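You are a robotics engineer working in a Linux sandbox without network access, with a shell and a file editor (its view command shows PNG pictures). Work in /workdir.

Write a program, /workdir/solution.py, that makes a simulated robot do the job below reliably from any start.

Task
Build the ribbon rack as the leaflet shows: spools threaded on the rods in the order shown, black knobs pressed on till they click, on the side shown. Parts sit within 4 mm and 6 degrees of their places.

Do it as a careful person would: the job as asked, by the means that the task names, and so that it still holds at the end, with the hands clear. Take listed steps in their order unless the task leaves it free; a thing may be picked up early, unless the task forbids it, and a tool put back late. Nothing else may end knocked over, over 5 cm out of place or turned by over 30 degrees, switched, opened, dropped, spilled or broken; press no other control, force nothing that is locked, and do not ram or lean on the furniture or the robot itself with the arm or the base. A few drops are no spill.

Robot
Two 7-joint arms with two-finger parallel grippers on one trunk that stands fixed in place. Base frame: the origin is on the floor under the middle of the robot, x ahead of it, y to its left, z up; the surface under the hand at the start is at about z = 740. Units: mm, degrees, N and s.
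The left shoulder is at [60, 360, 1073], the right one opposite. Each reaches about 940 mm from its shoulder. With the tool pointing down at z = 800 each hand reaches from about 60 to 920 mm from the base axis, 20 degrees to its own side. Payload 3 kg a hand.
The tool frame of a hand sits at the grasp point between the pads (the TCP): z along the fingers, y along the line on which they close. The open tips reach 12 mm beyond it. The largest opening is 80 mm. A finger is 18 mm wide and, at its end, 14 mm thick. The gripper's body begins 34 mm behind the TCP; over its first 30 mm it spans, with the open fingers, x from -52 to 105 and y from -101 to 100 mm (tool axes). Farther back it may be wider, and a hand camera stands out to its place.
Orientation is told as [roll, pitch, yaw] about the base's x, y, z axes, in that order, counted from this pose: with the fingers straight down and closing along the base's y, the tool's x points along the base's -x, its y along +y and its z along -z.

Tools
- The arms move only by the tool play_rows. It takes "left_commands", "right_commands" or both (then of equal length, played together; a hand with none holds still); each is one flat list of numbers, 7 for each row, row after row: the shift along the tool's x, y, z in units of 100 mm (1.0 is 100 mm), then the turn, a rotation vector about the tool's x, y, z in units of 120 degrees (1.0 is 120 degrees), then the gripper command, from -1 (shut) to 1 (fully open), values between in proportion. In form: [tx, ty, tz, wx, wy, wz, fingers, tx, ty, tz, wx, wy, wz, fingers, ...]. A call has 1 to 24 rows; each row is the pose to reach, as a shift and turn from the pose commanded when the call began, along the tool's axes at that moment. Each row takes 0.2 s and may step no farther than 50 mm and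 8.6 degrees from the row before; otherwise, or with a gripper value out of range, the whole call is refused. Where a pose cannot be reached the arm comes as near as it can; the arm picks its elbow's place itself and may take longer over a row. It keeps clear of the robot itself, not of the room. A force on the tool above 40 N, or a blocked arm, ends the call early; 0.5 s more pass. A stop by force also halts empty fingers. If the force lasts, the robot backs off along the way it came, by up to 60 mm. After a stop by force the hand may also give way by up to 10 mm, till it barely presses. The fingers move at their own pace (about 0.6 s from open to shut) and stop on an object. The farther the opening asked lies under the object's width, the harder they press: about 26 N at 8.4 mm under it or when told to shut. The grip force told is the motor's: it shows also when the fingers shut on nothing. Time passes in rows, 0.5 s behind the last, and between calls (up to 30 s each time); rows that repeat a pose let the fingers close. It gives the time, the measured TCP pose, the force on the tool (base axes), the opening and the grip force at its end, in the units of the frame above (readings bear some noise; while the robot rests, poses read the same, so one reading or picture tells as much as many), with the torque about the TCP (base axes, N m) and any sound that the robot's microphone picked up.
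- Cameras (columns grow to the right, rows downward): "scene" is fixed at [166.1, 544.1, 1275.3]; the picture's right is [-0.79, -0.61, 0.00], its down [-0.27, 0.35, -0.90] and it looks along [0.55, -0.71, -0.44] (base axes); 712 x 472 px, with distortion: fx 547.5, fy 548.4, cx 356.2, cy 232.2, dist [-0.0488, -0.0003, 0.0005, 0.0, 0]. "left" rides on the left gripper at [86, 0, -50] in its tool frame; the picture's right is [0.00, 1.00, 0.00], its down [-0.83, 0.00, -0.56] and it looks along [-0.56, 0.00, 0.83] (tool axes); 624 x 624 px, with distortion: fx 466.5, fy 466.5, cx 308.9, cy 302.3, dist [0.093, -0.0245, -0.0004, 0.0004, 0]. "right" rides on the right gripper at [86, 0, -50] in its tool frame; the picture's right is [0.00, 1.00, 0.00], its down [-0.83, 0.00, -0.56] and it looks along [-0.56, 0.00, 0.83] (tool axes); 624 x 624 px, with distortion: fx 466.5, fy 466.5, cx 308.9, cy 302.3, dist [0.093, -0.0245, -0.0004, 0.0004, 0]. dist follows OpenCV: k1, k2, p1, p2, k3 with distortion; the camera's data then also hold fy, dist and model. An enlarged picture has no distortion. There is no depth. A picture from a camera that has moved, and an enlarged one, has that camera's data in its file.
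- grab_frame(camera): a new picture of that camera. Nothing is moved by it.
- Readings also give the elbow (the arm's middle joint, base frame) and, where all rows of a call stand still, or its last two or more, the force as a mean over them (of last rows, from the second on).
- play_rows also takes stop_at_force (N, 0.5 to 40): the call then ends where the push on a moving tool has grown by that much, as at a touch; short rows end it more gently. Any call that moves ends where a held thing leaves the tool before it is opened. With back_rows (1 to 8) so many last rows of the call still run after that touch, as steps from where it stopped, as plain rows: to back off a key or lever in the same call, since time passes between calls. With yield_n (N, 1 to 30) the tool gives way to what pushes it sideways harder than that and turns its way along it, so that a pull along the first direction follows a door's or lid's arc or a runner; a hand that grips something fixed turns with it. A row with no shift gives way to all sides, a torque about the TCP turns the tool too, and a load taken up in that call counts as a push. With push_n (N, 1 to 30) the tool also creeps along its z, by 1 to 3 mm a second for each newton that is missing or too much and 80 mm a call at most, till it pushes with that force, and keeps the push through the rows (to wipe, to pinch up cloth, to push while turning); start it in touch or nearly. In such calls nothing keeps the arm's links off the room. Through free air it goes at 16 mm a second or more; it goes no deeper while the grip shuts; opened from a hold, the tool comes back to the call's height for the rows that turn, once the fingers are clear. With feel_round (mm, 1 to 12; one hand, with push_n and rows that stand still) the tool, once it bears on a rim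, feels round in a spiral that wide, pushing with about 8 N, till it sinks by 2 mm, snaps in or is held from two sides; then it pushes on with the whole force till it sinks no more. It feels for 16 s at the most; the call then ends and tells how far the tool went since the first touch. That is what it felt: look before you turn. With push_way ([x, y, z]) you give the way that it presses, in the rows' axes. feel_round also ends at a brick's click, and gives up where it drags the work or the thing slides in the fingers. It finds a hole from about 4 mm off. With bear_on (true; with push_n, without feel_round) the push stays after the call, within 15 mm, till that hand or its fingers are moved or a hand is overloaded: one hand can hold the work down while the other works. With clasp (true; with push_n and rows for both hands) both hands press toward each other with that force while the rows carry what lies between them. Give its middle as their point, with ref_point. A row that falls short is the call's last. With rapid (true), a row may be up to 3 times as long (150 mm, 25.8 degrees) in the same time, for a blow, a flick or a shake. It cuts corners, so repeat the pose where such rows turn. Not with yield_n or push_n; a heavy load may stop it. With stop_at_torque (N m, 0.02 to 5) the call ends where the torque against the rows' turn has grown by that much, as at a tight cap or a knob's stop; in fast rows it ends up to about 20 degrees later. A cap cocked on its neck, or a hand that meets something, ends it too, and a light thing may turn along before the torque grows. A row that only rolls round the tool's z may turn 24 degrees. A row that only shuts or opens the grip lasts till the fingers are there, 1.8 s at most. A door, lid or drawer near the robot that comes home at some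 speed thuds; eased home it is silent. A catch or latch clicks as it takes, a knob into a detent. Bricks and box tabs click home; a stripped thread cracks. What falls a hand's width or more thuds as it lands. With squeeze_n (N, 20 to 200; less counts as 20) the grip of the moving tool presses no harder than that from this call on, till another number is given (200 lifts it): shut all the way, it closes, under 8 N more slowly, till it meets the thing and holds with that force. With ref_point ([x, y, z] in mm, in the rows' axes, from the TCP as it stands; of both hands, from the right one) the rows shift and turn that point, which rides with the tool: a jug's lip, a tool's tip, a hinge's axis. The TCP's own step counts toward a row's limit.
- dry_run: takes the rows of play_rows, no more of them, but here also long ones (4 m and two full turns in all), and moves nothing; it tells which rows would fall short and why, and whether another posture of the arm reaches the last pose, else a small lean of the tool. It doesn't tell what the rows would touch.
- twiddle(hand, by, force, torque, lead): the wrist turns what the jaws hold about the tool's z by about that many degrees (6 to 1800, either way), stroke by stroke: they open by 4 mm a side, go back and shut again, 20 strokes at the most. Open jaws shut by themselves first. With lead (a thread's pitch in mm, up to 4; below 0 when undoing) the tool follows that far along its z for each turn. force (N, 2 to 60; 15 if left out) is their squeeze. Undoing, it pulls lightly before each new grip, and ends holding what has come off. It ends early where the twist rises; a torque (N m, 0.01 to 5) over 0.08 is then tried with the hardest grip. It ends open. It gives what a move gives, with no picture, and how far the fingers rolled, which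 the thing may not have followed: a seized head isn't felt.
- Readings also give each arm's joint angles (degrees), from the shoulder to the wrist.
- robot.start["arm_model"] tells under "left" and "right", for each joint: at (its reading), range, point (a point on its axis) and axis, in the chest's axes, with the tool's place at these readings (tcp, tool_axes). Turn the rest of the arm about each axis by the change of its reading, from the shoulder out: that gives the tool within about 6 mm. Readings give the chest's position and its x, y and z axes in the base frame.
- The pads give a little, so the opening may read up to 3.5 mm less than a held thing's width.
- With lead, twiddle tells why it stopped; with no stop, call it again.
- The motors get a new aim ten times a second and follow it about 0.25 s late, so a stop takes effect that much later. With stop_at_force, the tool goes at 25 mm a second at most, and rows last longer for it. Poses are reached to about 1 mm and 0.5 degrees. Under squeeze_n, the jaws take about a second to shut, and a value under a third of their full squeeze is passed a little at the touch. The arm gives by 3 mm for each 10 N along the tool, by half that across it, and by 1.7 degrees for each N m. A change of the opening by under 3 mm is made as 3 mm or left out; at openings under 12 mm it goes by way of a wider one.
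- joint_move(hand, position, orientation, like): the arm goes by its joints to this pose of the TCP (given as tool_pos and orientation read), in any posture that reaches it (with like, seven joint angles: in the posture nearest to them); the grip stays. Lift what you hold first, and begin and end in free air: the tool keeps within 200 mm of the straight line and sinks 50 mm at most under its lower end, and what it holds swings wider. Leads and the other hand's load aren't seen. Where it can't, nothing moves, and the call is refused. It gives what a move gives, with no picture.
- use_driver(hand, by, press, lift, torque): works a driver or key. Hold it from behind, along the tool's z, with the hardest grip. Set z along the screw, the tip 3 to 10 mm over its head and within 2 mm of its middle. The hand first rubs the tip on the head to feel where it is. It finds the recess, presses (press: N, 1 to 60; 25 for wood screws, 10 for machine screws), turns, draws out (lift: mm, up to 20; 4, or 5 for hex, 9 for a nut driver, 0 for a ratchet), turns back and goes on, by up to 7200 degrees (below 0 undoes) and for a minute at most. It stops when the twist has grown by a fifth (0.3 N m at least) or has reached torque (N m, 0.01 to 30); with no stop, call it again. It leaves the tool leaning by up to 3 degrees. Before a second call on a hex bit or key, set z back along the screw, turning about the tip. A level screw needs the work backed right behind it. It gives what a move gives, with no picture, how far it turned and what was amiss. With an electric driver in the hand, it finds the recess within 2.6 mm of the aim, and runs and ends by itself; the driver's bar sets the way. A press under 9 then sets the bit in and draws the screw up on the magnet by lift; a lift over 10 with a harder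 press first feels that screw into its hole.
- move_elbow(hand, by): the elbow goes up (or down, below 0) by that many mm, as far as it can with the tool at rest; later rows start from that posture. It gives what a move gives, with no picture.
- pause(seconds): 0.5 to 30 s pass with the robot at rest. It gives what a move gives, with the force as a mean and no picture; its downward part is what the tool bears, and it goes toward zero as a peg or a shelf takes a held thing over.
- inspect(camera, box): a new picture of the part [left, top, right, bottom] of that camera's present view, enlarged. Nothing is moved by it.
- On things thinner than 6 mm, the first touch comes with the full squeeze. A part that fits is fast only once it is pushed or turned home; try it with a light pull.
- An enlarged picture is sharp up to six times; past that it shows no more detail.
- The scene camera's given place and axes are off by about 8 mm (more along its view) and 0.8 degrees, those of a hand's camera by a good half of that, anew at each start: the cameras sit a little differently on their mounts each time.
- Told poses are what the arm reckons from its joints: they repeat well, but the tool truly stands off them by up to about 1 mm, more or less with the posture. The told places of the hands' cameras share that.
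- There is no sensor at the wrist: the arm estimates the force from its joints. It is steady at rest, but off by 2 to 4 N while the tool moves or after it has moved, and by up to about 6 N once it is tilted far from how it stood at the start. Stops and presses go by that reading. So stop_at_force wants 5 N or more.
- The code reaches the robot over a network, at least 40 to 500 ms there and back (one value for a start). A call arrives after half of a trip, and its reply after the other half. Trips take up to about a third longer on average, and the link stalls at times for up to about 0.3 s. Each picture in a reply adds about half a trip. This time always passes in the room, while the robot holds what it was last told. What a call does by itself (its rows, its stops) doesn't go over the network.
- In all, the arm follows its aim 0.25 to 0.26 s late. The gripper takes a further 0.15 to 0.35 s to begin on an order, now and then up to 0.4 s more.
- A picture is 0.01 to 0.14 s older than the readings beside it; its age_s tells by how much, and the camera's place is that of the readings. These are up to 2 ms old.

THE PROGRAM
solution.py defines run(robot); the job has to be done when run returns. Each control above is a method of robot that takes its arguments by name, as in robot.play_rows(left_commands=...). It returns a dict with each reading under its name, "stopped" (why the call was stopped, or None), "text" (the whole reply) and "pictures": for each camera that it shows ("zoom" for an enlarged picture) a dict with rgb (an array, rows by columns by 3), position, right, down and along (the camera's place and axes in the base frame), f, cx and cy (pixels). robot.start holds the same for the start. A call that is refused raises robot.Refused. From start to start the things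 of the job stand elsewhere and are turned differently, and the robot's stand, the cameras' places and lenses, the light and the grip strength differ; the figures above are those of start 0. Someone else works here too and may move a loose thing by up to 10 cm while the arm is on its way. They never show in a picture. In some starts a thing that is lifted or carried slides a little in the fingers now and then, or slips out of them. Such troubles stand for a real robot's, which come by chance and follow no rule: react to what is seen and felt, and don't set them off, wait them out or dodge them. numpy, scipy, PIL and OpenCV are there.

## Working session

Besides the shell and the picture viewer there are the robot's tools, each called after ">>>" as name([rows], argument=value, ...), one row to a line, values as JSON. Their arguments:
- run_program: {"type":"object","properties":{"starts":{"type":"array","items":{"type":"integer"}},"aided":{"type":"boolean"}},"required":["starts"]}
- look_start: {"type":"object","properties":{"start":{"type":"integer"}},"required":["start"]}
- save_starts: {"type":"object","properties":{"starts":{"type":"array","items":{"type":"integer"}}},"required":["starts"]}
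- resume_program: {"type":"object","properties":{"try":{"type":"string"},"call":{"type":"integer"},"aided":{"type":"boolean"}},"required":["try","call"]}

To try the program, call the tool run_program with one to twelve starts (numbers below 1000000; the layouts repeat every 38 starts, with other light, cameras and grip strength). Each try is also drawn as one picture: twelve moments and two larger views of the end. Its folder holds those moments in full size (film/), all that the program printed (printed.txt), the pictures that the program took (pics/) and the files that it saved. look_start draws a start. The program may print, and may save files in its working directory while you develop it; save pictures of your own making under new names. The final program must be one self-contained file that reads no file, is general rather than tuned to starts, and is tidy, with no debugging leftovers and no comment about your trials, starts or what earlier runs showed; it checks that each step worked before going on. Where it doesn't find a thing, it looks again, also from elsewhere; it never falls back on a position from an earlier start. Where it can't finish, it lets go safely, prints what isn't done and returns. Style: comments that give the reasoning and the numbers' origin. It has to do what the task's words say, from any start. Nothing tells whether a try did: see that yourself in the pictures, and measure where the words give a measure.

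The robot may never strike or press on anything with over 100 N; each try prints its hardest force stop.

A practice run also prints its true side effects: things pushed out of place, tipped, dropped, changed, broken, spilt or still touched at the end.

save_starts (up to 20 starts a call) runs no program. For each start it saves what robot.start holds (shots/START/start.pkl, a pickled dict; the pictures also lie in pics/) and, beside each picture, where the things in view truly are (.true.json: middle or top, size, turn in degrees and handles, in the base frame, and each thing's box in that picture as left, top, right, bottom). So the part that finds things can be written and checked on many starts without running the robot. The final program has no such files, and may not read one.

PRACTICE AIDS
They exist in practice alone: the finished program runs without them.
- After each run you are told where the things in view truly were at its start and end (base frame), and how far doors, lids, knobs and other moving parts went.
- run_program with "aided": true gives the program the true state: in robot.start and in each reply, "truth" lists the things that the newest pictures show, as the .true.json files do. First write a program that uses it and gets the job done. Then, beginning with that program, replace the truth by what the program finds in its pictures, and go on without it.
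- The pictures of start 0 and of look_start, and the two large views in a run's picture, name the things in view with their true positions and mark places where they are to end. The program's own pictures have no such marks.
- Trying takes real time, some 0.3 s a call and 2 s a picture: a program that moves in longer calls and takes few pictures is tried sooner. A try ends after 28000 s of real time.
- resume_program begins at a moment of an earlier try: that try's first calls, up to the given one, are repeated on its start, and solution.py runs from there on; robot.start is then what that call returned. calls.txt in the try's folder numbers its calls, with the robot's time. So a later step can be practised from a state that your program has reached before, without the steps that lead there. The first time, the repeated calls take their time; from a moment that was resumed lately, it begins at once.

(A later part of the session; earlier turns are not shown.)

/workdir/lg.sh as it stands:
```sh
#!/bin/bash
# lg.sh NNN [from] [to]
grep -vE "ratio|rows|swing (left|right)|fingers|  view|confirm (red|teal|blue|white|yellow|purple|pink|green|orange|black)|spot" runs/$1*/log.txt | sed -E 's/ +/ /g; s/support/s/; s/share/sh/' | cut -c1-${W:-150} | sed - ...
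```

```bash
cd /workdir && W=190 ./lg.sh 051_start37 200 400 | tail -62; cat src/p7_handling.py
```

```text
 hunt knob [613. -73. 784.] z [-0.02 -0.1 -0.99] 0.52 [(np.float32(0.48), np.float64(0.69), False), (np.float32(0.36), np.float64(0.63), False), (np.float32(0.71), np.float64(0.68), np.True_
 peaks [0.47 0.47 0.47 0.46 0.44 0.44]
 peaks [0.48 0.47 0.47 0.47 0.46 0.46]
 peaks [0.49 0.49 0.48 0.46 0.46 0.46]
 hunt knob [ 681. -131. 860.] z [-0.68 0.24 0.69] 0.63 [(np.float32(0.58), np.float64(1.0), np.False_), (np.float32(0.71), np.float64(0.43), np.False_), (0.0, np.float64(0.0), False)] False
 hunt knob [ 682. -171. 862.] z [-0.73 0.36 0.58] 0.45 [(np.float32(0.48), np.float64(1.0), False), (0.0, np.float64(0.0), False), (0.0, np.float64(0.05), False)] False
 peaks [0.53 0.52 0.47 0.47 0.46 0.43]
 peaks [0.49 0.48 0.45 0.43 0.43 0.42]
 peaks [0.51 0.49 0.48 0.46 0.46 0.44]
 hunt knob [681. -76. 787.] z [-0.81 -0.07 0.58] 0.48 [(0.0, np.float64(0.23), False), (np.float32(0.57), np.float64(0.41), np.True_), (np.float32(0.61), np.float64(0.37), np.False_)] False
 found knob [-179.2 -68. 12. ] x [-0. -0. -1.] z [ 0.07 -1. 0. ]
 confirm knob s 0.72 sh 1.0 True moved [ 0. -0.5 -0.4 -0.6 0. -0. ] at [ 565.8 -206.2 761. ]
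costs [inf]
TROUBLE no grip takes the knob to its place
 hunt knob [ 563. -250. 895.] z [ 0.1 0.1 -0.99] 0.46 [(np.float32(0.33), np.float64(0.64), False), (np.float32(0.52), np.float64(1.0), False), (np.float32(0.62), np.float64(0.17), np.False_
 peaks [0.55 0.54 0.51 0.49 0.49 0.48]
 peaks [0.51 0.48 0.48 0.45 0.42 0.41]
 peaks [0.57 0.48 0.41 0.41 0.41 0.4 ]
 hunt knob [ 566. -206. 761.] z [ 0.09 -1. -0.01] 0.69 [(np.float32(0.7), np.float64(0.96), np.True_), (0.0, np.float64(0.02), False), (np.float32(0.7), np.float64(1.0), np.True_)] True
 found knob [-179.3 -67.7 11.7] x [ 0.01 0.01 -1. ] z [ 0.09 -1. -0.01]
costs [inf]
TROUBLE no grip takes the knob to its place
 hunt knob [ 563. -250. 896.] z [ 0.08 0.11 -0.99] 0.47 [(np.float32(0.43), np.float64(0.7), False), (np.float32(0.5), np.float64(1.0), False), (np.float32(0.5), np.float64(0.15), False)] Fa
 peaks [0.56 0.53 0.52 0.5 0.49 0.49]
 peaks [0.5 0.48 0.46 0.45 0.43 0.43]
 peaks [0.56 0.46 0.4 0.4 0.4 0.4 ]
 hunt knob [ 566. -206. 760.] z [ 0.09 -1. -0. ] 0.69 [(np.float32(0.8), np.float64(1.0), np.True_), (0.0, np.float64(0.04), False), (np.float32(0.65), np.float64(1.0), np.True_)] True
 found knob [-179.5 -67.6 11.5] x [-0. -0. -1.] z [ 0.09 -1. -0. ]
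costs [inf]
TROUBLE no grip takes the knob to its place
 hunt knob [ 564. -250. 896.] z [ 0.08 0.06 -1. ] 0.41 [(np.float32(0.43), np.float64(0.69), False), (np.float32(0.46), np.float64(1.0), False), (0.0, np.float64(0.14), False)] False
 peaks [0.56 0.54 0.52 0.52 0.51 0.5 ]
 peaks [0.5 0.5 0.48 0.46 0.44 0.44]
 peaks [0.59 0.49 0.4 0.4 0.4 0.4 ]
 hunt knob [ 566. -206. 761.] z [ 0.09 -1. 0. ] 0.73 [(np.float32(0.74), np.float64(0.96), np.True_), (0.0, np.float64(0.02), False), (np.float32(0.74), np.float64(1.0), np.True_)] True
 found knob [-179.5 -67.8 11.7] x [-0. -0. -1.] z [ 0.09 -1. 0. ]
costs [inf]
TROUBLE no grip takes the knob to its place
 hunt knob [ 563. -250. 895.] z [ 0.09 0.11 -0.99] 0.46 [(np.float32(0.38), np.float64(0.67), False), (np.float32(0.51), np.float64(1.0), False), (np.float32(0.58), np.float64(0.15), np.Fals
 peaks [0.55 0.53 0.53 0.5 0.5 0.49]
 peaks [0.53 0.49 0.45 0.45 0.44 0.43]
 peaks [0.57 0.49 0.41 0.4 0.39 0.39]
 hunt knob [ 566. -206. 761.] z [ 0.08 -1. -0. ] 0.71 [(np.float32(0.7), np.float64(0.98), np.True_), (0.0, np.float64(0.01), False), (np.float32(0.73), np.float64(1.0), np.True_)] True
 found knob [-179.5 -67.7 11.6] x [ 0. 0. -1.] z [ 0.08 -1. -0. ]
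costs [inf]
TROUBLE no grip takes the knob to its place
 hunt knob [ 563. -251. 901.] z [-0.06 -0.1 -0.99] 0.29 [(np.float32(0.17), np.float64(0.66), False), (np.float32(0.41), np.float64(1.0), False), (0.0, np.float64(0.15), False)] True
 peaks [0.56 0.55 0.52 0.5 0.49 0.49]
 peaks [0.5 0.5 0.45 0.44 0.42 0.41]
 peaks [0.59 0.44 0.41 0.4 0.4 0.4 ]
 hunt knob [ 566. -206. 761.] z [ 0.09 -1. -0.01] 0.76 [(np.float32(0.75), np.float64(1.0), np.True_), (0.0, np.float64(0.02), False), (np.float32(0.79), np.float64(1.0), np.True_)] True
 found knob [-179.6 -67.6 11.9] x [-0.01 0.01 -1. ] z [ 0.09 -1. -0.01]
costs [inf]
TROUBLE no grip takes the knob to its place
 hunt knob [ 563. -251. 901.] z [-0.05 -0.1 -0.99] 0.29 [(np.float32(0.17), np.float64(0.67), False), (np.float32(0.42), np.float64(1.0), False), (0.0, np.float64(0.15), False)] True
 peaks [0.56 0.55 0.52 0.5 0.48 0.47]
 peaks [0.53 0.51 0.47 0.46 0.45 0.43]
 peaks [0.58 0.46 0.42 0.41 0.4 0.4 ]
 hunt knob [ 566. -206. 761.] z [ 0.08 -1. 0.01] 0.77 [(np.float32(0.76), np.float64(1.0), np.True_), (0.0, np.float64(0.02), False), (np.float32(0.79), np.float64(1.0), np.True_)] True
 found knob [-179.2 -67.7 11.6] x [-0.01 -0.01 -1. ] z [ 0.08 -1. 0.01]
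costs [inf]
TROUBLE no grip takes the knob to its place
# --------------------------------------------------------------------------
# Grips
# --------------------------------------------------------------------------

AWKWARD = 7.5       # a grip's cost; plain ones cost under 4, those at the edge of reach up to 7


@dataclass(eq=False)
class Grip:
    cost: float
    tool: np.ndarray      # the hand's pose in the part's frame
    opening: float
    width: float          # the part's, between the pads
    give: float = 4.5     # the pads give, so the opening may read that much under the width

    @property
    def for_letting_go(self):
        """The fingers need to open less when they begin on the part."""
        return replace(self, opening=min(self.opening, self.width + 7))


def reaching_down(x, tips, yaw, lean):
    """The hand over (x, 0), with its fingertips' lowest corner at this height."""
    depth = 12 * np.cos(np.radians(lean)) + 9 * abs(np.sin(np.radians(lean)))
    return hand_pose((x, 0, tips + depth), yaw, lean)


def side_grips():
    """On solid wood with the palm clear of the tall end, best over the centre of gravity.

    A side that lies on its face can only be taken across its low end, from foot to shoulder.
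    """
    grips = [Grip(cost + abs(lean) / 15, hand_pose(point, 0, lean), 34, 12)
             for cost, point in ((0, (13, 0, 93)), (4, (49, 0, 101)))
             for lean in (0, 10, 20, -10, -20, -30)]
    for (cost, x, width), roll, yaw, lean, tips in itertools.product(
            ((0, -19, 69.3), (2, -45, 66)), (90, -90), (0, 180), (0, 20, -20, 40, -40), (2, 5)):
        tool = shift(z=width / 2) @ turn('x', roll) @ reaching_down(x, tips - 6, yaw, lean)
        grips.append(Grip(AWKWARD + cost + abs(lean) / 20 + tips / 2, tool, OPEN, width))
    return grips


def rail_grips():
    """Best taken toward its end under the camera, which then shows whether it has slid.

    The fingertips stay 2 mm above the mat.  The other grips only serve to get a rail out of
    a tight place (by its top edge, near an end, with the hand keeled over) or when it has toppled.
    """
    grips = []
    for x, lean, keel, (opening, tips) in itertools.product(
            (-12, 0, -28, 15, 30, -45, 45, -70, 70), (0, 14, 26, -15, -30, -42), (0, 12, -12),
            ((28, 2), (20, 2), (24, 14.2))):
        makeshift = (tips > 2) + (keel != 0) + (abs(x) > 30)
        cost = abs(lean) / 20 + abs(x + 12) / 20 + 3 * (x > 0) + (opening < 26)
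        tips += abs(keel) / 12 * (1.5 + opening / 10)
        if not (keel and lean not in (0, -30)):
            tool = shift(z=tips) @ turn('x', keel) @ reaching_down(x, 0, 0, lean)
            grips.append(Grip(cost + AWKWARD * makeshift, tool, opening, 12))
    for (roll, width, height), x, lean, spare in itertools.product(
            ((90, 20, 12), (-90, 20, 12), (180, 12, 20)), (45, -45, 0, 72, -72),
            (0, 20, -20, -40), (16, 8)):
        tool = shift(z=10) @ turn('x', roll) @ reaching_down(x, 2 - height / 2, 0, lean)
        cost = AWKWARD + abs(lean) / 20 + abs(abs(x) - 45) / 15 + (spare < 10)
        grips.append(Grip(cost, tool, width + spare, width))
    return grips


def spool_grips():
    """Across the rim, the fingertips 2.5 mm above its lower face.

    The steep leans turn a spool that has landed on its edge flat again.  Higher up, or 5 mm
    short of its middle, the pads still hold, which helps under the ledge.
    """
    return [Grip(abs(lean) / 25 + (opening < 70) + 3 * (abs(lean) > 30) + 2 * (tips > 3) + short / 2,
                 shift(y=np.copysign(short, -lean)) @ reaching_down(0, tips - 10, 90, lean),
                 opening, 2 * SPOOL_RADIUS)
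            for lean in (0, 12, 22, -15, -30, -45, -60, -75) for opening in (74, 65)
            for tips, short in ((2.5, 0), (2.5, 5), (8, 0), (8, 5))]


def knob_grips():
    """Across the head, as deep as the ground allows, from any angle to the knob's axis.

    A lying knob has to be turned upright; at 50 degrees both ends of the way share that turn.
    Grips on its two ends or over its corners only serve to get it out of a tight place.
    """
    grips = [Grip(abs(abs(angle) - 50) / 40 + (angle < 0) + cost + (depth - 2.5) / 8,
                  shift(z=8) @ turn('z', 90) @ turn('y', -angle) @ shift(z=-depth), opening, 24)
             for angle in range(-170, 181, 10) for depth in (2.5, 4.5, 6.5)
             for cost, opening in ((0, 40), (1, 32), (3, 28.5))]
    for (yaw, z, width), sign, half, lean, tips in itertools.product(
            ((0, 16, 32), (22, 16, 38), (45, 16, 38), (67, 7.5, 26)), (1, -1), (0, 180),
            (0, 20, -20, 40, -40, -55, -68), (-9, -3)):
        tool = shift(z=z) @ turn('x', 90) @ reaching_down(0, tips, sign * yaw + half, lean)
        cost = AWKWARD + abs(lean) / 20 + (tips > -9) + (yaw > 0)
        grips += [Grip(cost, tool, width + 9, width, 10)] if yaw or sign > 0 else []
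    return grips


def rod_grips():
    """Across the spools near the middle; held by an end, a loaded rod droops out of the pads.

    Best with a pad on two spools, which keeps the rod from tilting in their holes.
    """
    return [Grip(cost + abs(abs(lean) - 90) / 20 + (lean > 0) + depth / 4 + (opening < 70),
                 hand_pose((0, 0, z), 90, lean) @ shift(z=-depth), opening, 2 * SPOOL_RADIUS)
            for cost, z in ((0, 92), (0.3, 72), (2.5, 112), (2.5, 52))
            for lean in (-90, -75, -60, -105, 90, 75, 105) for depth in (1, 5)
            for opening in (72, 65)]


def rod_end_grips(z):
    """Half the pads on the head or knob at this end, clear of the side; enough to lead it."""
    return [Grip(abs(abs(lean) - 90) / 30 + depth / 4 + (opening < 35),
                 hand_pose((0, 0, z), 90, lean) @ shift(z=-depth), opening, 24)
            for lean in (-90, 90, -70, 70, -110, 110, -50, 50, -130, 130) for depth in (1, 5)
            for opening in (38, 31)]


def base_grips():
    """The base is too wide for the fingers, but their shut tips can press on it."""
    return [Grip(abs(x + 30) / 30 + abs(y) / 10 + abs(lean) / 15,
                 shift(y=y) @ reaching_down(x, BASE_TOP + 3, yaw, lean), 0, 0)
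            for x in (-30, -60, 0) for y in (0, 20, -20) for yaw in (0, 90) for lean in (0, 15)]


GRIPS = {kind: sorted(grips(), key=lambda grip: grip.cost) for kind, grips in (
    ('base', base_grips), ('side', side_grips), ('rail', rail_grips), ('spool', spool_grips),
    ('knob', knob_grips), ('loaded rod', rod_grips))}
ROLLS = {'knob': (0, 15, -15, 30, -30), 'spool': (0, 20, -20),
         'loaded rod': (0, 20, -20, 35, -35, 48, -48)}


def likenesses(kind, at):
    """The poses that a part at this one cannot be told from, each with a cost for gripping so.

    Grips on round parts close along x, so on a lying part x is best kept level.
    """
    if kind not in ROLLS:
        return [(0, at), (0, at @ turn('z', 180))] if kind == 'rail' else [(0, at)]
    axis = at[:3, 2]
    if abs(axis[2]) > 0.7:
        axes = [-axis if kind == 'spool' and axis[2] < 0 else axis]
        spins = [(0, spin) for spin in range(0, 360, 15)]
    else:
        axes = [axis, -axis] if kind == 'spool' else [axis]
        spins = [(abs(roll) / 30, roll + half) for roll in ROLLS[kind] for half in (0, 180)]
    return [(cost, axis_pose(at[:3, 3], axis) @ turn('z', spin))
            for cost, spin in spins for axis in axes]


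# --------------------------------------------------------------------------
# Choosing a grip
# --------------------------------------------------------------------------

HOVER = 75.0        # this far back from a grip, the camera looks right at it
CLOSE = 40.0        # and from here the fingertips are still above the parts that lie flat
LIFT = 35.0         # clears a stand, a holder and the parts that lie flat

# How an arm gets to a part and away with it: its posture drawn back along the fingers, its
# posture with the part lifted, and the shift that lifts it.
Station = namedtuple('Station', 'cost back above lift')
Choice = namedtuple('Choice', 'cost part at arm grip station', defaults=[None] * 5)


def hand_gap(tool, end, opening, things):
    """The hand's least gap to the things, up to 15 mm, on the straight way from a grip."""
    gap = 15.0
    for share in (0, 0.2, 0.4, 0.7, 1):
        if gap > 0:
            gap = min(gap, hand_clearance(blend(tool, end, share), opening, things))
    return gap


def fingers_gap(tool, opening, things):
    """The same for the way along the fingers."""
    return hand_gap(tool, tool @ shift(z=-HOVER), opening, things)


class Grasping(Stock):
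    """Finds the grips that serve at both ends of a part's way."""

    def __init__(self, robot):
        super().__init__(robot)
        self.failed = []      # the tool's poses in the grips that went wrong

    def above_ground(self, *but):
        return [thing for thing in self.things(*but) if thing.kind not in GROUND]

    def station(self, arm, part, at, grip, rise, extra=(), other_joints=None):
        """Can the arm grip the part at this pose, coming along the fingers, and lift it?"""
        tool, around = at @ grip.tool, self.above_ground(part) + [*extra]
        ground = [thing for thing in self.furniture if thing.kind in GROUND]
        itself = Thing(part.kind, at)
        caution = arm.caution
        if tool[2, 2] > 0.3 or hand_clearance(tool, grip.opening, ground + [itself]) < 1.2 * caution:
            return None
        postures = list(arm.choices(tool, arm.joints, int(3 / caution)))
        gap_in = fingers_gap(tool, grip.opening, around) if postures else 0
        if gap_in < 2 * caution:
            return None
        lifts = [shift(z=rise)]
        # Under the ledge, or at the edge of reach, a free part may yet come out along the fingers.
        slanting = tool[:3, 2] * rise / min(tool[2, 2], -0.5)
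        if all(clearance(itself.skin + share * slanting, 0, around) > 2 for share in (0, 0.5, 1)):
            lifts.append(shift(*slanting))
        other_joints = arm.partner.parked if other_joints is None else other_joints
        for detour, lift in enumerate(lifts):
            gap = min(gap_in, hand_gap(tool, lift @ tool, grip.width, around))
< truncated lines 272-373 >
...ting down
# --------------------------------------------------------------------------

TOUCH = 10.0        # N; well over what the arm's force reading errs by while it moves
TRIES = 8


class Handling(Grasping):
    """Carries parts without losing track of how they lie in the fingers."""

    def approach(self, choice):
        """Bring the opened fingers before the part."""
        arm, opening = choice.arm, choice.grip.opening
        choice.part.at = choice.at
        if arm.gap > opening + 3:
            arm.set_fingers(opening)
        self.failed.append(choice.at @ choice.grip.tool)      # till the way there has worked
        self.travel(arm, choice.station.back)
        self.failed.pop()
        if arm.gap < opening - 3:
            arm.set_fingers(opening)

    def advance(self, arm, part, tool, short=0.0):
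        """Move the fingers up to so far short of a grip, feeling for anything in their way."""
        goal = tool @ shift(z=-short)
        if (arm.play(goal, step=25, stop_at_force=TOUCH, rest=1)
                or np.linalg.norm(arm.tool[:3, 3] - goal[:3, 3]) > 3):
            self.give_up(arm, tool, f'the fingers met something on their way to the {part.name}')

    def give_up(self, arm, tool, why):
        self.failed.append(tool)
        arm.glide(tool @ shift(z=-HOVER), step=15)
        raise Trouble(why)

    def shut_on(self, arm, part, grip):
        arm.set_fingers(0)
        if not -grip.give < arm.gap - grip.width < 1.5:
            arm.set_fingers(grip.opening)
            self.give_up(arm, arm.aim, f'the fingers did not shut squarely on the {part.name}')
        part.join(arm)
        arm.held, arm.grip, arm.held_gap = part, grip, arm.gap

    def take(self, choice):
        """Shut the fingers on a part."""
        _, part, _, arm, grip, _ = choice
        log('pick', part.name, arm.side, 'cost', round(choice.cost, 1), untwist(grip.tool).round(), grip.opening, 'tool z', (choice.at @ grip.tool)[:3, 2].round(2), 't', arm.reading['t'])  #DBG
        self.park(arm.partner)
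        part.haunts['taken from'] = part.at
        self.approach(choice)
        # Someone may move things at any time, so look on arrival and again just short of the part.
        for short, doubt in ((CLOSE, 1.0), (0, 0.4)):
            view, planned = arm.look(), part.at @ grip.tool
            if not self.confirm(part, view, doubt * np.array(SPREADS[part.kind])):
                self.failed.append(planned)
                self.lose(part)
                self.take_stock(view)
                raise Trouble(f'the {part.name} is not where it was')
            self.take_stock(view, part)
            tool = part.at @ grip.tool
            if (np.abs(untwist(inv(planned) @ tool)).max() > 10
                    or fingers_gap(tool, grip.opening, self.above_ground(part)) < 0.5):
                self.failed.append(planned)
                raise Trouble(f'the {part.name} does not lie as it seemed to')
            self.advance(arm, part, tool, short)
        self.shut_on(arm, part, grip)

    def pick(self, choice):
        """Take a part and lift it."""
        part, arm = choice.part, choice.arm
        self.take(choice)
        if part.kind == 'loaded rod' and part.at[2, 2] > 0.9:      # it sinks in its spools
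            part.at = raised(part.at, -SPOOL_PLAY)
        if arm.rows(self.way_out(arm, choice.station.lift)):
            raise Trouble(f'the {part.name} met something as it was lifted')
        self.check_hold(arm, arm.look())

    def way_out(self, arm, lift):
        """The poses by which a part is lifted.

        A rod that is held upright by its spools hangs loose in them, so it is tipped over in the
        same move, as far as there is room; best so that the fingers come to point down.
        """
        way = [blend(arm.aim, lift @ arm.aim, k / 3) for k in (1, 2, 3)]
        if arm.held.kind != 'loaded rod' or abs(arm.held.at[2, 2]) < 0.9:
            return way
        things, down = self.obstacles(arm), -np.sign(arm.aim[2, 0])
        for count, (axis, sign) in itertools.product(
                (7, 5, 3), (('y', down), ('z', 1), ('z', -1), ('y', -down))):
            poses = [raised(way[-1] @ turn(axis, 7.5 * k * sign), 4 * k)
                     for k in range(1, count + 1)]
            joints = arm.joints
            if all((joints := arm.follow(joints, T)) is not None
                   and self.gap_at(arm, joints, things) > 5 for T in poses):
                log('TIP', count, axis, sign * down)  #DBG
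                return way + poses
        log('TIP none')  #DBG
        return way

    def hand_over(self, giver, placing):
        """Pass a board to the other hand, which can then stand it upright."""
        posture, choice = self.best_meeting(giver, placing)
        _, part, like, taker, grip, _ = choice
        if taker is None:
            raise Trouble(f'the {giver.held.name} cannot be passed to the other hand')
        log('hand over', part.name, 'cost', round(choice.cost, 1), untwist(grip.tool).round(), 'at', giver.links(posture)[0][:3, 2:].T.round(2).tolist())  #DBG
        self.travel(giver, posture)
        self.check_hold(giver, giver.look())
        self.approach(choice._replace(at=part.at @ like))
        self.advance(taker, part, part.at @ grip.tool)
        self.shut_on(taker, part, grip)
        self.let_go(giver)
        self.check_hold(taker, taker.look())
        self.park(giver)
        return taker

    def find(self, parts, home):
        """Those of the parts whose places are known, after looking for the others."""
        for part in parts:
            part.haunts['bound for'] = home
            if part in self.astray:
                self.seek(part)
        if all(part in self.astray for part in parts):
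            raise Trouble(f'the {parts[0].name} is nowhere to be seen')
        return [part for part in parts if part in self.parts]

    def fetch(self, parts, places, rise):
        """Get one of the parts into a hand that can take it to one of the places."""
        placings = {part: self.placing(part, places, rise) for part in parts}

        def worth(part):
            def onward(arm, grip):
                cost = placings[part](arm, grip)
                if cost == np.inf and part.kind in BOARDS:
                    if any(self.counter_grips(part, arm, grip, placings[part])):
                        return 2 * AWKWARD
                return cost
            return self.best_grip(part, onward)

        for arm in self.arms:
            if arm.held and arm.held not in parts:
                self.lay_down(arm)
        if not any(arm.held for arm in self.arms):
            self.pick(self.choose(parts, worth))
        arm = next(arm for arm in self.arms if arm.held)
        if arm.held.kind in BOARDS and placings[arm.held](arm, arm.grip) == np.inf:
            return self.hand_over(arm, placings[arm.held])
        return arm

    def choose(self, parts, worth):
        """The best grip.  An awkward one is a risk too, so first make room if that helps much."""
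        for last in (False, False, False, True):
            choices = {part: worth(part) for part in parts if part in self.parts}
            order = sorted(choices, key=lambda part: choices[part].cost)
            best = choices[order[0]] if order else Choice(np.inf)
            log('costs', [round(float(c.cost), 2) for c in choices.values()])  #DBG
            if last or best.cost < AWKWARD or not any(
                    self.make_room(part, worth, best.cost - 3) for part in order):
                break
        if best.arm is None:
            for part in order if parts[0].kind in SMALL_PARTS else ():
                self.lose(part)      # it may not lie as it seemed to, so look for it anew
            raise Trouble(f'no grip takes the {parts[0].name} to its place')
        return best

    def make_room(self, part, worth, limit):
        """Move the part, or a neighbour, so that its worth (a cost) gets under the limit."""
        if part.kind in SMALL_PARTS and self.move_aside(part, worth, limit):
            return True
        stuck = self.is_stuck(part)
        for other in self.things(part):
            if (other.kind in SMALL_PARTS and not other.carrier
                    and clearance(other.skin, 0, [part], 100) < 100):
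                self.parts.remove(other)
                helps = not self.is_stuck(part) and (stuck or worth(part).cost < limit)
                self.parts.append(other)
                if helps and self.move_aside(other, keep_out=[Thing('elbow room', part.at)]):
                    return True
        return False

    def move_aside(self, part, worth=None, limit=np.inf, keep_out=()):
        """Lay the part down elsewhere, if that brings its worth under the limit."""
        if self.is_stuck(part):
            return False
        before, places = part.at, []
        for count, (cost, part.at) in enumerate(self.free_places(part, keep_out)[:40]):
            later = worth(part).cost if worth else 0
            places += [(cost + later, part.at)] if later < limit else []
            if len(places) == 10 or count == 15 and not places:
                break
        part.at = before
        choice = self.best_grip(part, self.placing(part, places, LIFT))
        log('aside', part.name, len(places), round(choice.cost, 2))  #DBG
        if choice.arm:
            self.pick(choice)
            self.put_down(choice.arm, places)
        return choice.arm is not None

    def put_down(self, arm, places):
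        part, at = arm.held, self.bring(arm, places, LIFT)
        view = arm.look()
        self.check_hold(arm, view)
        self.take_stock(view)
        if not self.best_station(arm, part, arm.present_grip, [(0, at)], LIFT).arm:
            raise Trouble(f'the place for the {part.name} is no longer free')
        self.hold_at(arm, blend(part.at, at, 0.7), step=15, stop_at_force=TOUCH)
        self.hold_at(arm, raised(at, -1.5), step=3, stop_at_force=TOUCH)
        self.let_go(arm)
        part.at = at
        if not self.confirm(part, arm.look()):
            self.lose(part)

    def lay_down(self, arm):
        """Get rid of the held part: at a free place or, failing that, right under the hand."""
        part = arm.held
        places = self.free_places(part)[:40]
        if self.best_station(arm, part, arm.present_grip, places, LIFT).arm:
            self.put_down(arm, places)
        else:
            self.hold_at(arm, raised(part.at, BENCH_Z - part.skin[:, 2].min()), stop_at_force=7)
            self.let_go(arm)
            self.lose(part)

    def hold_at(self, arm, at, **options):
        """Move the held part to this pose; tells whether it met something on the way."""
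        return arm.play(at @ inv(arm.held.place), rest=1, **options)

    def check_hold(self, arm, view):
        """See how the part lies in the fingers now; it may have slid or turned on the pads."""
        part, before = arm.held, arm.held.place
        # The pads leave a part free to slide along the tool's x and z, and to turn about its y.
        slides = range(-39, 40, 13) if part.kind == 'loaded rod' else (0,)
        searches = [((0,), (2, 0.7, 2, 0.5, 2, 0.5)), (slides, (7, 0.7, 7, 1, 12, 1))]
        if part.kind in BOARDS and abs(before[1, 1]) > 0.7:      # edge-on, that does not show
            searches = [((0,), (0.02, 0.7, 0.02, 0.5, 0.02, 0.5))]
        for slides, spread in searches:
            fits = [(0.5, before)]
            for slide in slides:
                part.place = shift(slide) @ before
                fits.append((fit(part, view, [], spread, view.tool).support, part.place))
                log('   hold', part.name, 'support', round(fits[-1][0], 2), 'moved', untwist(part.place @ inv(before)).round(2))  #DBG
            support, part.place = max(fits, key=lambda found: found[0])
            if support > 0.5:
                return

    def tie(self, view):
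        """Each arm errs by about 1 mm, so shift a view till it shows the rack where it is known."""
        known = self.base.at
        if self.confirm(self.base, view, (1.5, 1.5, 1.5, 0.2, 0.2, 0.4)):
            view.tool = known @ inv(self.base.at) @ view.tool
        self.base.at = known
        return view

    def watch(self, arm):
        """Have the other camera look at a held board's face, which shows how far it has slid."""
        part, before = arm.held, arm.held.place
        yaws = [heading(arm.tool[:3, 1]) + half + aside
                for aside in (0, 25, -25, 45, -45, 60, -60) for half in (0, 180)]
        views = itertools.chain(*(self.views_of(part.middle, distance, yaws, (55, 45, 68))
                                  for distance in (280, 380)))
        for view in itertools.islice(views, 1):
            edges = fit(part, self.tie(view), self.in_the_way(), (6, 0.3, 4, 0.1, 3, 0.1), arm.tool)
            log('   WATCH', part.name, 'support', round(edges.support, 2), 'share', round(edges.share, 2), 'moved', untwist(part.place @ inv(before)).round(2))  #DBG
            if edges.support < LIKELY:
                part.place = before

    def bring(self, arm, places, rise):
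        """Carry the held part to above the easiest of the places, and return its pose there."""
        best = self.best_station(arm, arm.held, arm.present_grip, places, rise)
        if best.arm is None:
            raise Trouble(f'as it lies in the fingers, the {arm.held.name} cannot reach its place')
        self.travel(arm, best.station.above)
        return best.at

    def let_go(self, arm):
        """Open the fingers and draw them back."""
        if arm.held.carrier is arm:
            arm.held.join(None)
        arm.held = None
        arm.set_fingers(arm.grip.for_letting_go.opening)
        arm.glide(arm.aim @ shift(z=-HOVER), step=15)

    def recover(self, lay_down):
        """Get the hands clear after trouble, and find out where a part that fell has gone."""
        fallen = []
        for arm in self.arms:
            arm.wait(1.5)      # lets the fingers shut and a fallen part come to rest
            if arm.has_dropped:
                fallen.append(arm.held)
                self.lose(arm.held)
                arm.held = None
                arm.set_fingers(arm.gap + 12)      # in case a corner of it is still caught
            self.get_clear(arm)
        for part in fallen:
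            self.seek(part)
        for arm in self.arms:
            if arm.held and lay_down:
                self.lay_down(arm)

    def persist(self, step, *args):
        """Repeat a step, which checks its own result, till it is done."""
        for attempt in range(TRIES):
            try:
                if attempt:      # a part that has failed twice gets a new grip
                    self.recover(lay_down=attempt % 2 == 0)
                return step(*args)
            except Trouble as trouble:
                print(f'Trouble: {trouble}.')
                log('TROUBLE', trouble)  #DBG
                last = trouble
        raise last
```

```bash
cd /workdir && sed -n 205,325p src/p7_handling.py; cat src/dev.py; ls runs/051_start37 | tr '\n' ' '
```

```text
        if all(clearance(itself.skin + share * slanting, 0, around) > 2 for share in (0, 0.5, 1)):
            lifts.append(shift(*slanting))
        other_joints = arm.partner.parked if other_joints is None else other_joints
        for detour, lift in enumerate(lifts):
            gap = min(gap_in, hand_gap(tool, lift @ tool, grip.width, around))
            for joints in postures if gap > 2 * caution else ():
                way = [joints] + [arm.follow(joints, end)
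                                  for end in (tool @ shift(z=-HOVER), lift @ tool)]
                if all(q is not None and
                       self.arm_gap(arm, q, ground + around, other_joints) > 8 * caution for q in way):
                    cost = np.mean([arm.awkwardness(q) for q in way]) + 3 * (1 - gap / 15) ** 2
                    return Station(cost + detour + self.mistrust(tool), *way[1:], lift)
        return None

    def mistrust(self, tool):
        """A grip like one that has failed costs more, so that another is tried."""
        changes = [untwist(inv(tool) @ failed) for failed in self.failed]
        return 2.5 * sum(np.abs(change).max() < 20 for change in changes)

    def best_station(self, arm, part, grip, places, rise, limit=np.inf, extra=()):
        """The easiest of some places (cost, pose) for a part so held, if any is under the limit."""
        best = Choice(limit)
        for cost, at in sorted(((cost + more, at) for cost, place in places
                                for more, at in likenesses(part.kind, place)),
                               key=lambda place: place[0]):
            station = cost < best.cost - 0.3 and self.station(arm, part, at, grip, rise, extra)
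            if station and cost + station.cost < best.cost:
                best = Choice(cost + station.cost, part, at, arm, grip, station)
        return best if best.arm else Choice(np.inf)

    def placing(self, part, places, rise):
        """A function that tells what it costs an arm to bring the part there with a grip."""
        return functools.cache(lambda arm, grip: self.best_station(
            arm, part, grip.for_letting_go, places, rise).cost)

    def best_grip(self, part, onward, extra=(), grips=None):
        """The easiest way to take the part, given the cost of going on with each grip."""
        best = Choice(np.inf)
        for grip, arm in itertools.product(grips or GRIPS[part.kind], self.arms):
            taking = self.best_station(arm, part, grip, [(grip.cost, part.at)], LIFT, best.cost,
                                       extra)
            if taking.arm and taking.cost + onward(arm, grip) < best.cost:
                best = taking._replace(cost=taking.cost + onward(arm, grip))
        return best

    def is_stuck(self, part):
        return self.best_grip(part, lambda arm, grip: 0).arm is None

    def counter_grips(self, part, arm, grip, placing):
        """How the other hand could take a board so held and place it, as (grip, likeness)."""
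        for other, (_, like) in itertools.product(GRIPS[part.kind], likenesses(part.kind, shift())):
            tool = like @ other.tool
            if (other.cost < AWKWARD
                    and fingers_gap(tool, other.opening, hand_things(grip.tool, grip.width)) > 5
                    and fingers_gap(grip.tool, grip.opening, hand_things(tool, other.width)) > 5
                    and placing(arm.partner, other) < np.inf):
                yield other, like

    def best_meeting(self, giver, placing):
        """Where in mid-air a board is best passed on: the giver's posture, the taker's choice.

        The choice's pose counts from the board's own, which may yet change a little.
        """
        part, taker, things = giver.held, giver.partner, self.things()
        grips = list(itertools.islice(self.counter_grips(part, giver, giver.grip, placing), 5))
        posture, best = None, Choice(np.inf)
        # Low and beside the rack is best, in case it falls again.
        for (cost, y, z), yaw, roll in itertools.product(
                ((0, 230, 130), (0, -230, 130), (1, 200, 210), (1, -200, 210), (3, 0, 250)),
                range(0, 360, 30), range(0, 360, 45)):
            at = (self.mat.at @ flat_pose(-130, y, z, yaw) @ turn('x', roll)
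                  @ shift(*-middle_of(part.kind)))
            tool = at @ inv(part.place)
            for joints in giver.choices(tool, giver.joints, 2) if tool[2, 2] < 0.2 else ():
                own = cost + giver.awkwardness(joints)
                if (own > best.cost or self.gap_at(giver, joints, things) < 15
                        or giver.follow(joints, tool @ shift(z=-HOVER)) is None):
                    continue
                for grip, like in grips:
                    station = self.station(taker, part, at @ like, grip, 0,
                                           hand_things(tool, giver.gap), joints)
                    total = own + grip.cost + placing(taker, grip) + (station or Choice(np.inf)).cost
                    if total < best.cost:
                        posture, best = joints, Choice(total, part, like, taker, grip, station)
        return posture, best

    def free_places(self, part, keep_out=()):
        """Where the part could lie on the mat, as (cost, pose), roomy places first."""
        around, places = self.above_ground(part) + [*keep_out], []
        # One hand cannot turn a board over, so it stays the way up that it is or was taken.
        up = -inv(part.place)[:3, 2] if part.carrier in self.arms else part.at[2, :3]
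        roll = 90 * round(heading(up[:0:-1]) / 90) if part.kind in BOARDS else 0
        yaws = {'spool': [0], 'rail': range(0, 360, 30)}.get(part.kind, range(0, 360, 45))
        for x, y in itertools.product(range(-190, 60, 26), range(-338, 339, 26)):
            p = carry(self.mat.at, (x, y, 0))
            for yaw in yaws if clearance(p[None] + [0, 0, 10], 0, around) > 25 else ():
                at = resting(part.kind, p, yaw, roll)
                points = carry(at, SKINS[part.kind][::3])
                gap = clearance(points, 0, around, 60)
                outermost = points[[*points[:, :2].argmin(0), *points[:, :2].argmax(0)]]
                if gap > 10 and all(self.level_at(point) == MAT_Z for point in outermost):
                    places.append((4 * (1 - gap / 60) + np.linalg.norm(p - part.middle) / 300, at))
        return sorted(places, key=lambda place: place[0])


# --------------------------------------------------------------------------
# Picking up and putting down
# --------------------------------------------------------------------------

TOUCH = 10.0        # N; well over what the arm's force reading errs by while it moves
TRIES = 8


class Handling(Grasping):
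    """Carries parts without losing track of how they lie in the fingers."""

    def approach(self, choice):
        """Bring the opened fingers before the part."""
        arm, opening = choice.arm, choice.grip.opening
        choice.part.at = choice.at
        if arm.gap > opening + 3:
import pickle as _pk, os as _os, time as _time
np.set_printoptions(precision=2, suppress=True, linewidth=200)
_LOG = [None]
def log(*a):
    if _LOG[0] is None: _LOG[0] = open('log.txt', 'a', buffering=1) if 'runs' in _os.getcwd() else False
    print(*a, file=_LOG[0] or None)
def extras(r):
    ex = {k: v for k, v in r.items() if not k.startswith(('left_', 'right_', 'chest', 'left joints', 'right joints')) and k not in ('t', 'text', 'truth', 'pictures') and v is not None and not k.startswith('stopped in')}
    if 'stopped' in ex: ex['stopped'] = ex['stopped'][:110]
    return ex or ''

def draw(view, matches, scale=1, crop=False):
    from PIL import Image, ImageDraw
    im = np.clip(view.image, 0, 255); im = (im / 255) ** 0.75 * 255
    im = Image.fromarray(im.astype(np.uint8)); im = im.resize((im.width * scale, im.height * scale), Image.BICUBIC); d = ImageDraw.Draw(im)
    allp = []
    for e in matches:
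        if not len(e.points): continue
        ok = (e.weights > 0.5) & (np.abs(e.misses) < 1.5)
        for p, g in zip((e.pixels + 0.5) * scale, ok):
            d.rectangle([p[0] - .7, p[1] - .7, p[0] + .7, p[1] + .7], fill=(0, 255, 0) if g else (255, 0, 255))
        p = (e.pixels.mean(0) + .5) * scale; allp.append(e.pixels * scale)
        d.text(tuple(p), f'{e.thing.name[:6]} {e.support:.2f}', fill=(255, 255, 0), stroke_width=1, stroke_fill=(0, 0, 0), font_size=13)
    if crop and allp:
        P = np.vstack(allp); c = (P.min(0) + P.max(0)) / 2; h = (P.max(0) - P.min(0)).max() / 2 + 20
        im = im.crop((int(c[0] - h), int(c[1] - h), int(c[0] + h), int(c[1] + h)))
    return im

_N = [0]
def save_view(arm, reply):
    _N[0] += 1; _TRUTH[0] = reply.get('truth')
    c = dict(reply['pictures']['zoom']); c['rgb'] = cv2.imencode('.png', np.asarray(c['rgb']))[1]
    c.update(tool=arm.tool, gap=arm.gap, side=arm.side, mount=arm.mount.copy(), truth=reply.get('truth'), call=_PRE[0] + getattr(arm.robot.robot, '_n', 0) - 1,
             reading={k: v for k, v in reply.items() if k not in ('pictures', 'truth')}, held=arm.held and (arm.held.kind, arm.held.name, arm.held.place), partner=(arm.partner.tool, arm.partner.gap))
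    _pk.dump(c, open(f'v{_N[0]:03d}.pkl', 'wb'))
    d = untwist(arm.tool @ inv(arm.aim)); log(f'  view v{_N[0]:03d} call', c['call'], 'seen-aim', (arm.tool[:3, 3] - arm.aim[:3, 3]).round(2), d[3:].round(2))
class FakeArm:
    def __init__(s, side): s.mount = np.zeros(6); s.side = side; s.held = None
    hand = property(lambda s: hand_things(s.tool, s.gap))
def load_view(f, arms=None):
    c = _pk.load(open(f, 'rb')); c['rgb'] = cv2.imdecode(c['rgb'], 1)
    arm = FakeArm(c['side']) if arms is None else arms.setdefault(c['side'], FakeArm(c['side']))
    if arms is None: arm.mount = c['mount']
    arm.tool, arm.gap = c['tool'], c['gap']
    arm.partner = FakeArm('x'); arm.partner.tool, arm.partner.gap = c.get('partner', (shift(z=3000), 80))
    v = View(arm, c); v.raw = c
    return v

_PRE = [0]
def checkpoint(w, name):
    link = w.robot; n = w.ncalls = _PRE[0] + link.robot._n - 1
    w.robot = None
    for a in w.arms: a.robot = None; a.reading = {k: v for k, v in a.reading.items() if k != 'pictures'}
    _pk.dump(_plain(w), open(f'state_{name}.pkl', 'wb'))
    w.robot = link
    for a in w.arms: a.robot = link
    log('CHECKPOINT', name, 'call', n, 't', max(a.reading['t'] for a in w.arms), 'clock', round(_time.time() - _T0))
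_T0 = _time.time()
def _plain(w):
    import io
    class P(_pk.Pickler):
        def persistent_id(s, o):
            return o.__name__ if isinstance(o, type) and o.__name__ in globals() and o.__module__ == __name__ else None
    b = io.BytesIO(); P(b).dump(w.__dict__); return b.getvalue()
def restore(cls, robot, path, pre=None):
    import io
    class U(_pk.Unpickler):
        def persistent_load(s, n): return globals()[n]
    w = cls.__new__(cls); w.__dict__.update(U(io.BytesIO(_pk.load(open(path, 'rb')))).load()); w.robot = robot = robot and Link(robot)
    _PRE[0] = pre or getattr(w, 'ncalls', 0)
    for a in w.arms:
        a.robot = robot
        if not hasattr(a, 'aim'): a.aim = a.tool
    return w
_TRUTH = [None]
def truth_of(arm, word):
    return [(t['name'][-9:], t['centre'], t['yaw'], t['tilt']) for t in _TRUTH[0] or [] if any(x in t['name'] for x in word.split())]
def go_on(robot, path, first, last=99, pre=None):
    w = restore(Builder, robot, path, pre)
    w.sides_in_order = lambda: w._order
    steps = w.steps(); del w.sides_in_order
    for k, (name, step, args) in enumerate(steps, 1):
        if first < k <= last:
            w.persist(step, *args); checkpoint(w, k)
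    return w
calls.txt film film.png log.txt pics printed.txt solution.py state_0.pkl state_1.pkl state_10.pkl state_11.pkl state_12.pkl state_13.pkl state_14.pkl state_15.pkl state_16.pkl state_17.pkl state_18.pkl state_19.pkl state_2.pkl state_3.pkl state_4.pkl state_5.pkl state_6.pkl state_7.pkl state_8.pkl state_9.pkl v001.pkl v002.pkl v003.pkl v004.pkl v005.pkl v006.pkl v007.pkl v008.pkl v009.pkl v010.pkl v011.pkl v012.pkl v013.pkl v014.pkl v015.pkl v016.pkl v017.pkl v018.pkl v019.pkl v020.pkl v021.pkl v022.pkl v023.pkl v024.pkl v025.pkl v026.pkl v027.pkl v028.pkl v029.pkl v030.pkl v031.pkl v032.pkl v033.pkl v034.pkl v035.pkl v036.pkl v037.pkl v038.pkl v039.pkl v040.pkl v041.pkl v042.pkl v043.pkl v044.pkl v045.pkl v046.pkl v047.pkl v048.pkl v049.pkl v050.pkl v051.pkl v052.pkl v053.pkl v054.pkl v055.pkl v056.pkl v057.pkl v058.pkl v059.pkl v060.pkl v061.pkl v062.pkl v063.pkl v064.pkl v065.pkl v066.pkl v067.pkl v068.pkl v069.pkl v070.pkl v071.pkl v072.pkl v073.pkl v074.pkl v075.pkl v076.pkl v077.pkl v078.pkl v079.pkl v080.pkl v081.pkl v082.pkl v083.pkl v084.pkl v085.pkl v086.pkl v087.pkl v088.pkl v089.pkl v090.pkl v091.pkl v092.pkl v093.pkl v094.pkl v095.pkl v096.pkl v097.pkl v098.pkl v099.pkl v100.pkl v101.pkl v102.pkl v103.pkl v104.pkl v105.pkl v106.pkl v107.pkl v108.pkl v109.pkl v110.pkl v111.pkl v112.pkl v113.pkl v114.pkl v115.pkl v116.pkl v117.pkl v118.pkl v119.pkl v120.pkl v121.pkl v122.pkl v123.pkl v124.pkl v125.pkl v126.pkl v127.pkl v128.pkl v129.pkl v130.pkl v131.pkl v132.pkl v133.pkl v134.pkl v135.pkl v136.pkl v137.pkl v138.pkl v139.pkl v140.pkl v141.pkl v142.pkl v143.pkl v144.pkl v145.pkl v146.pkl v147.pkl v148.pkl v149.pkl v150.pkl v151.pkl v152.pkl v153.pkl v154.pkl v155.pkl v156.pkl v157.pkl v158.pkl v159.pkl v160.pkl 
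```

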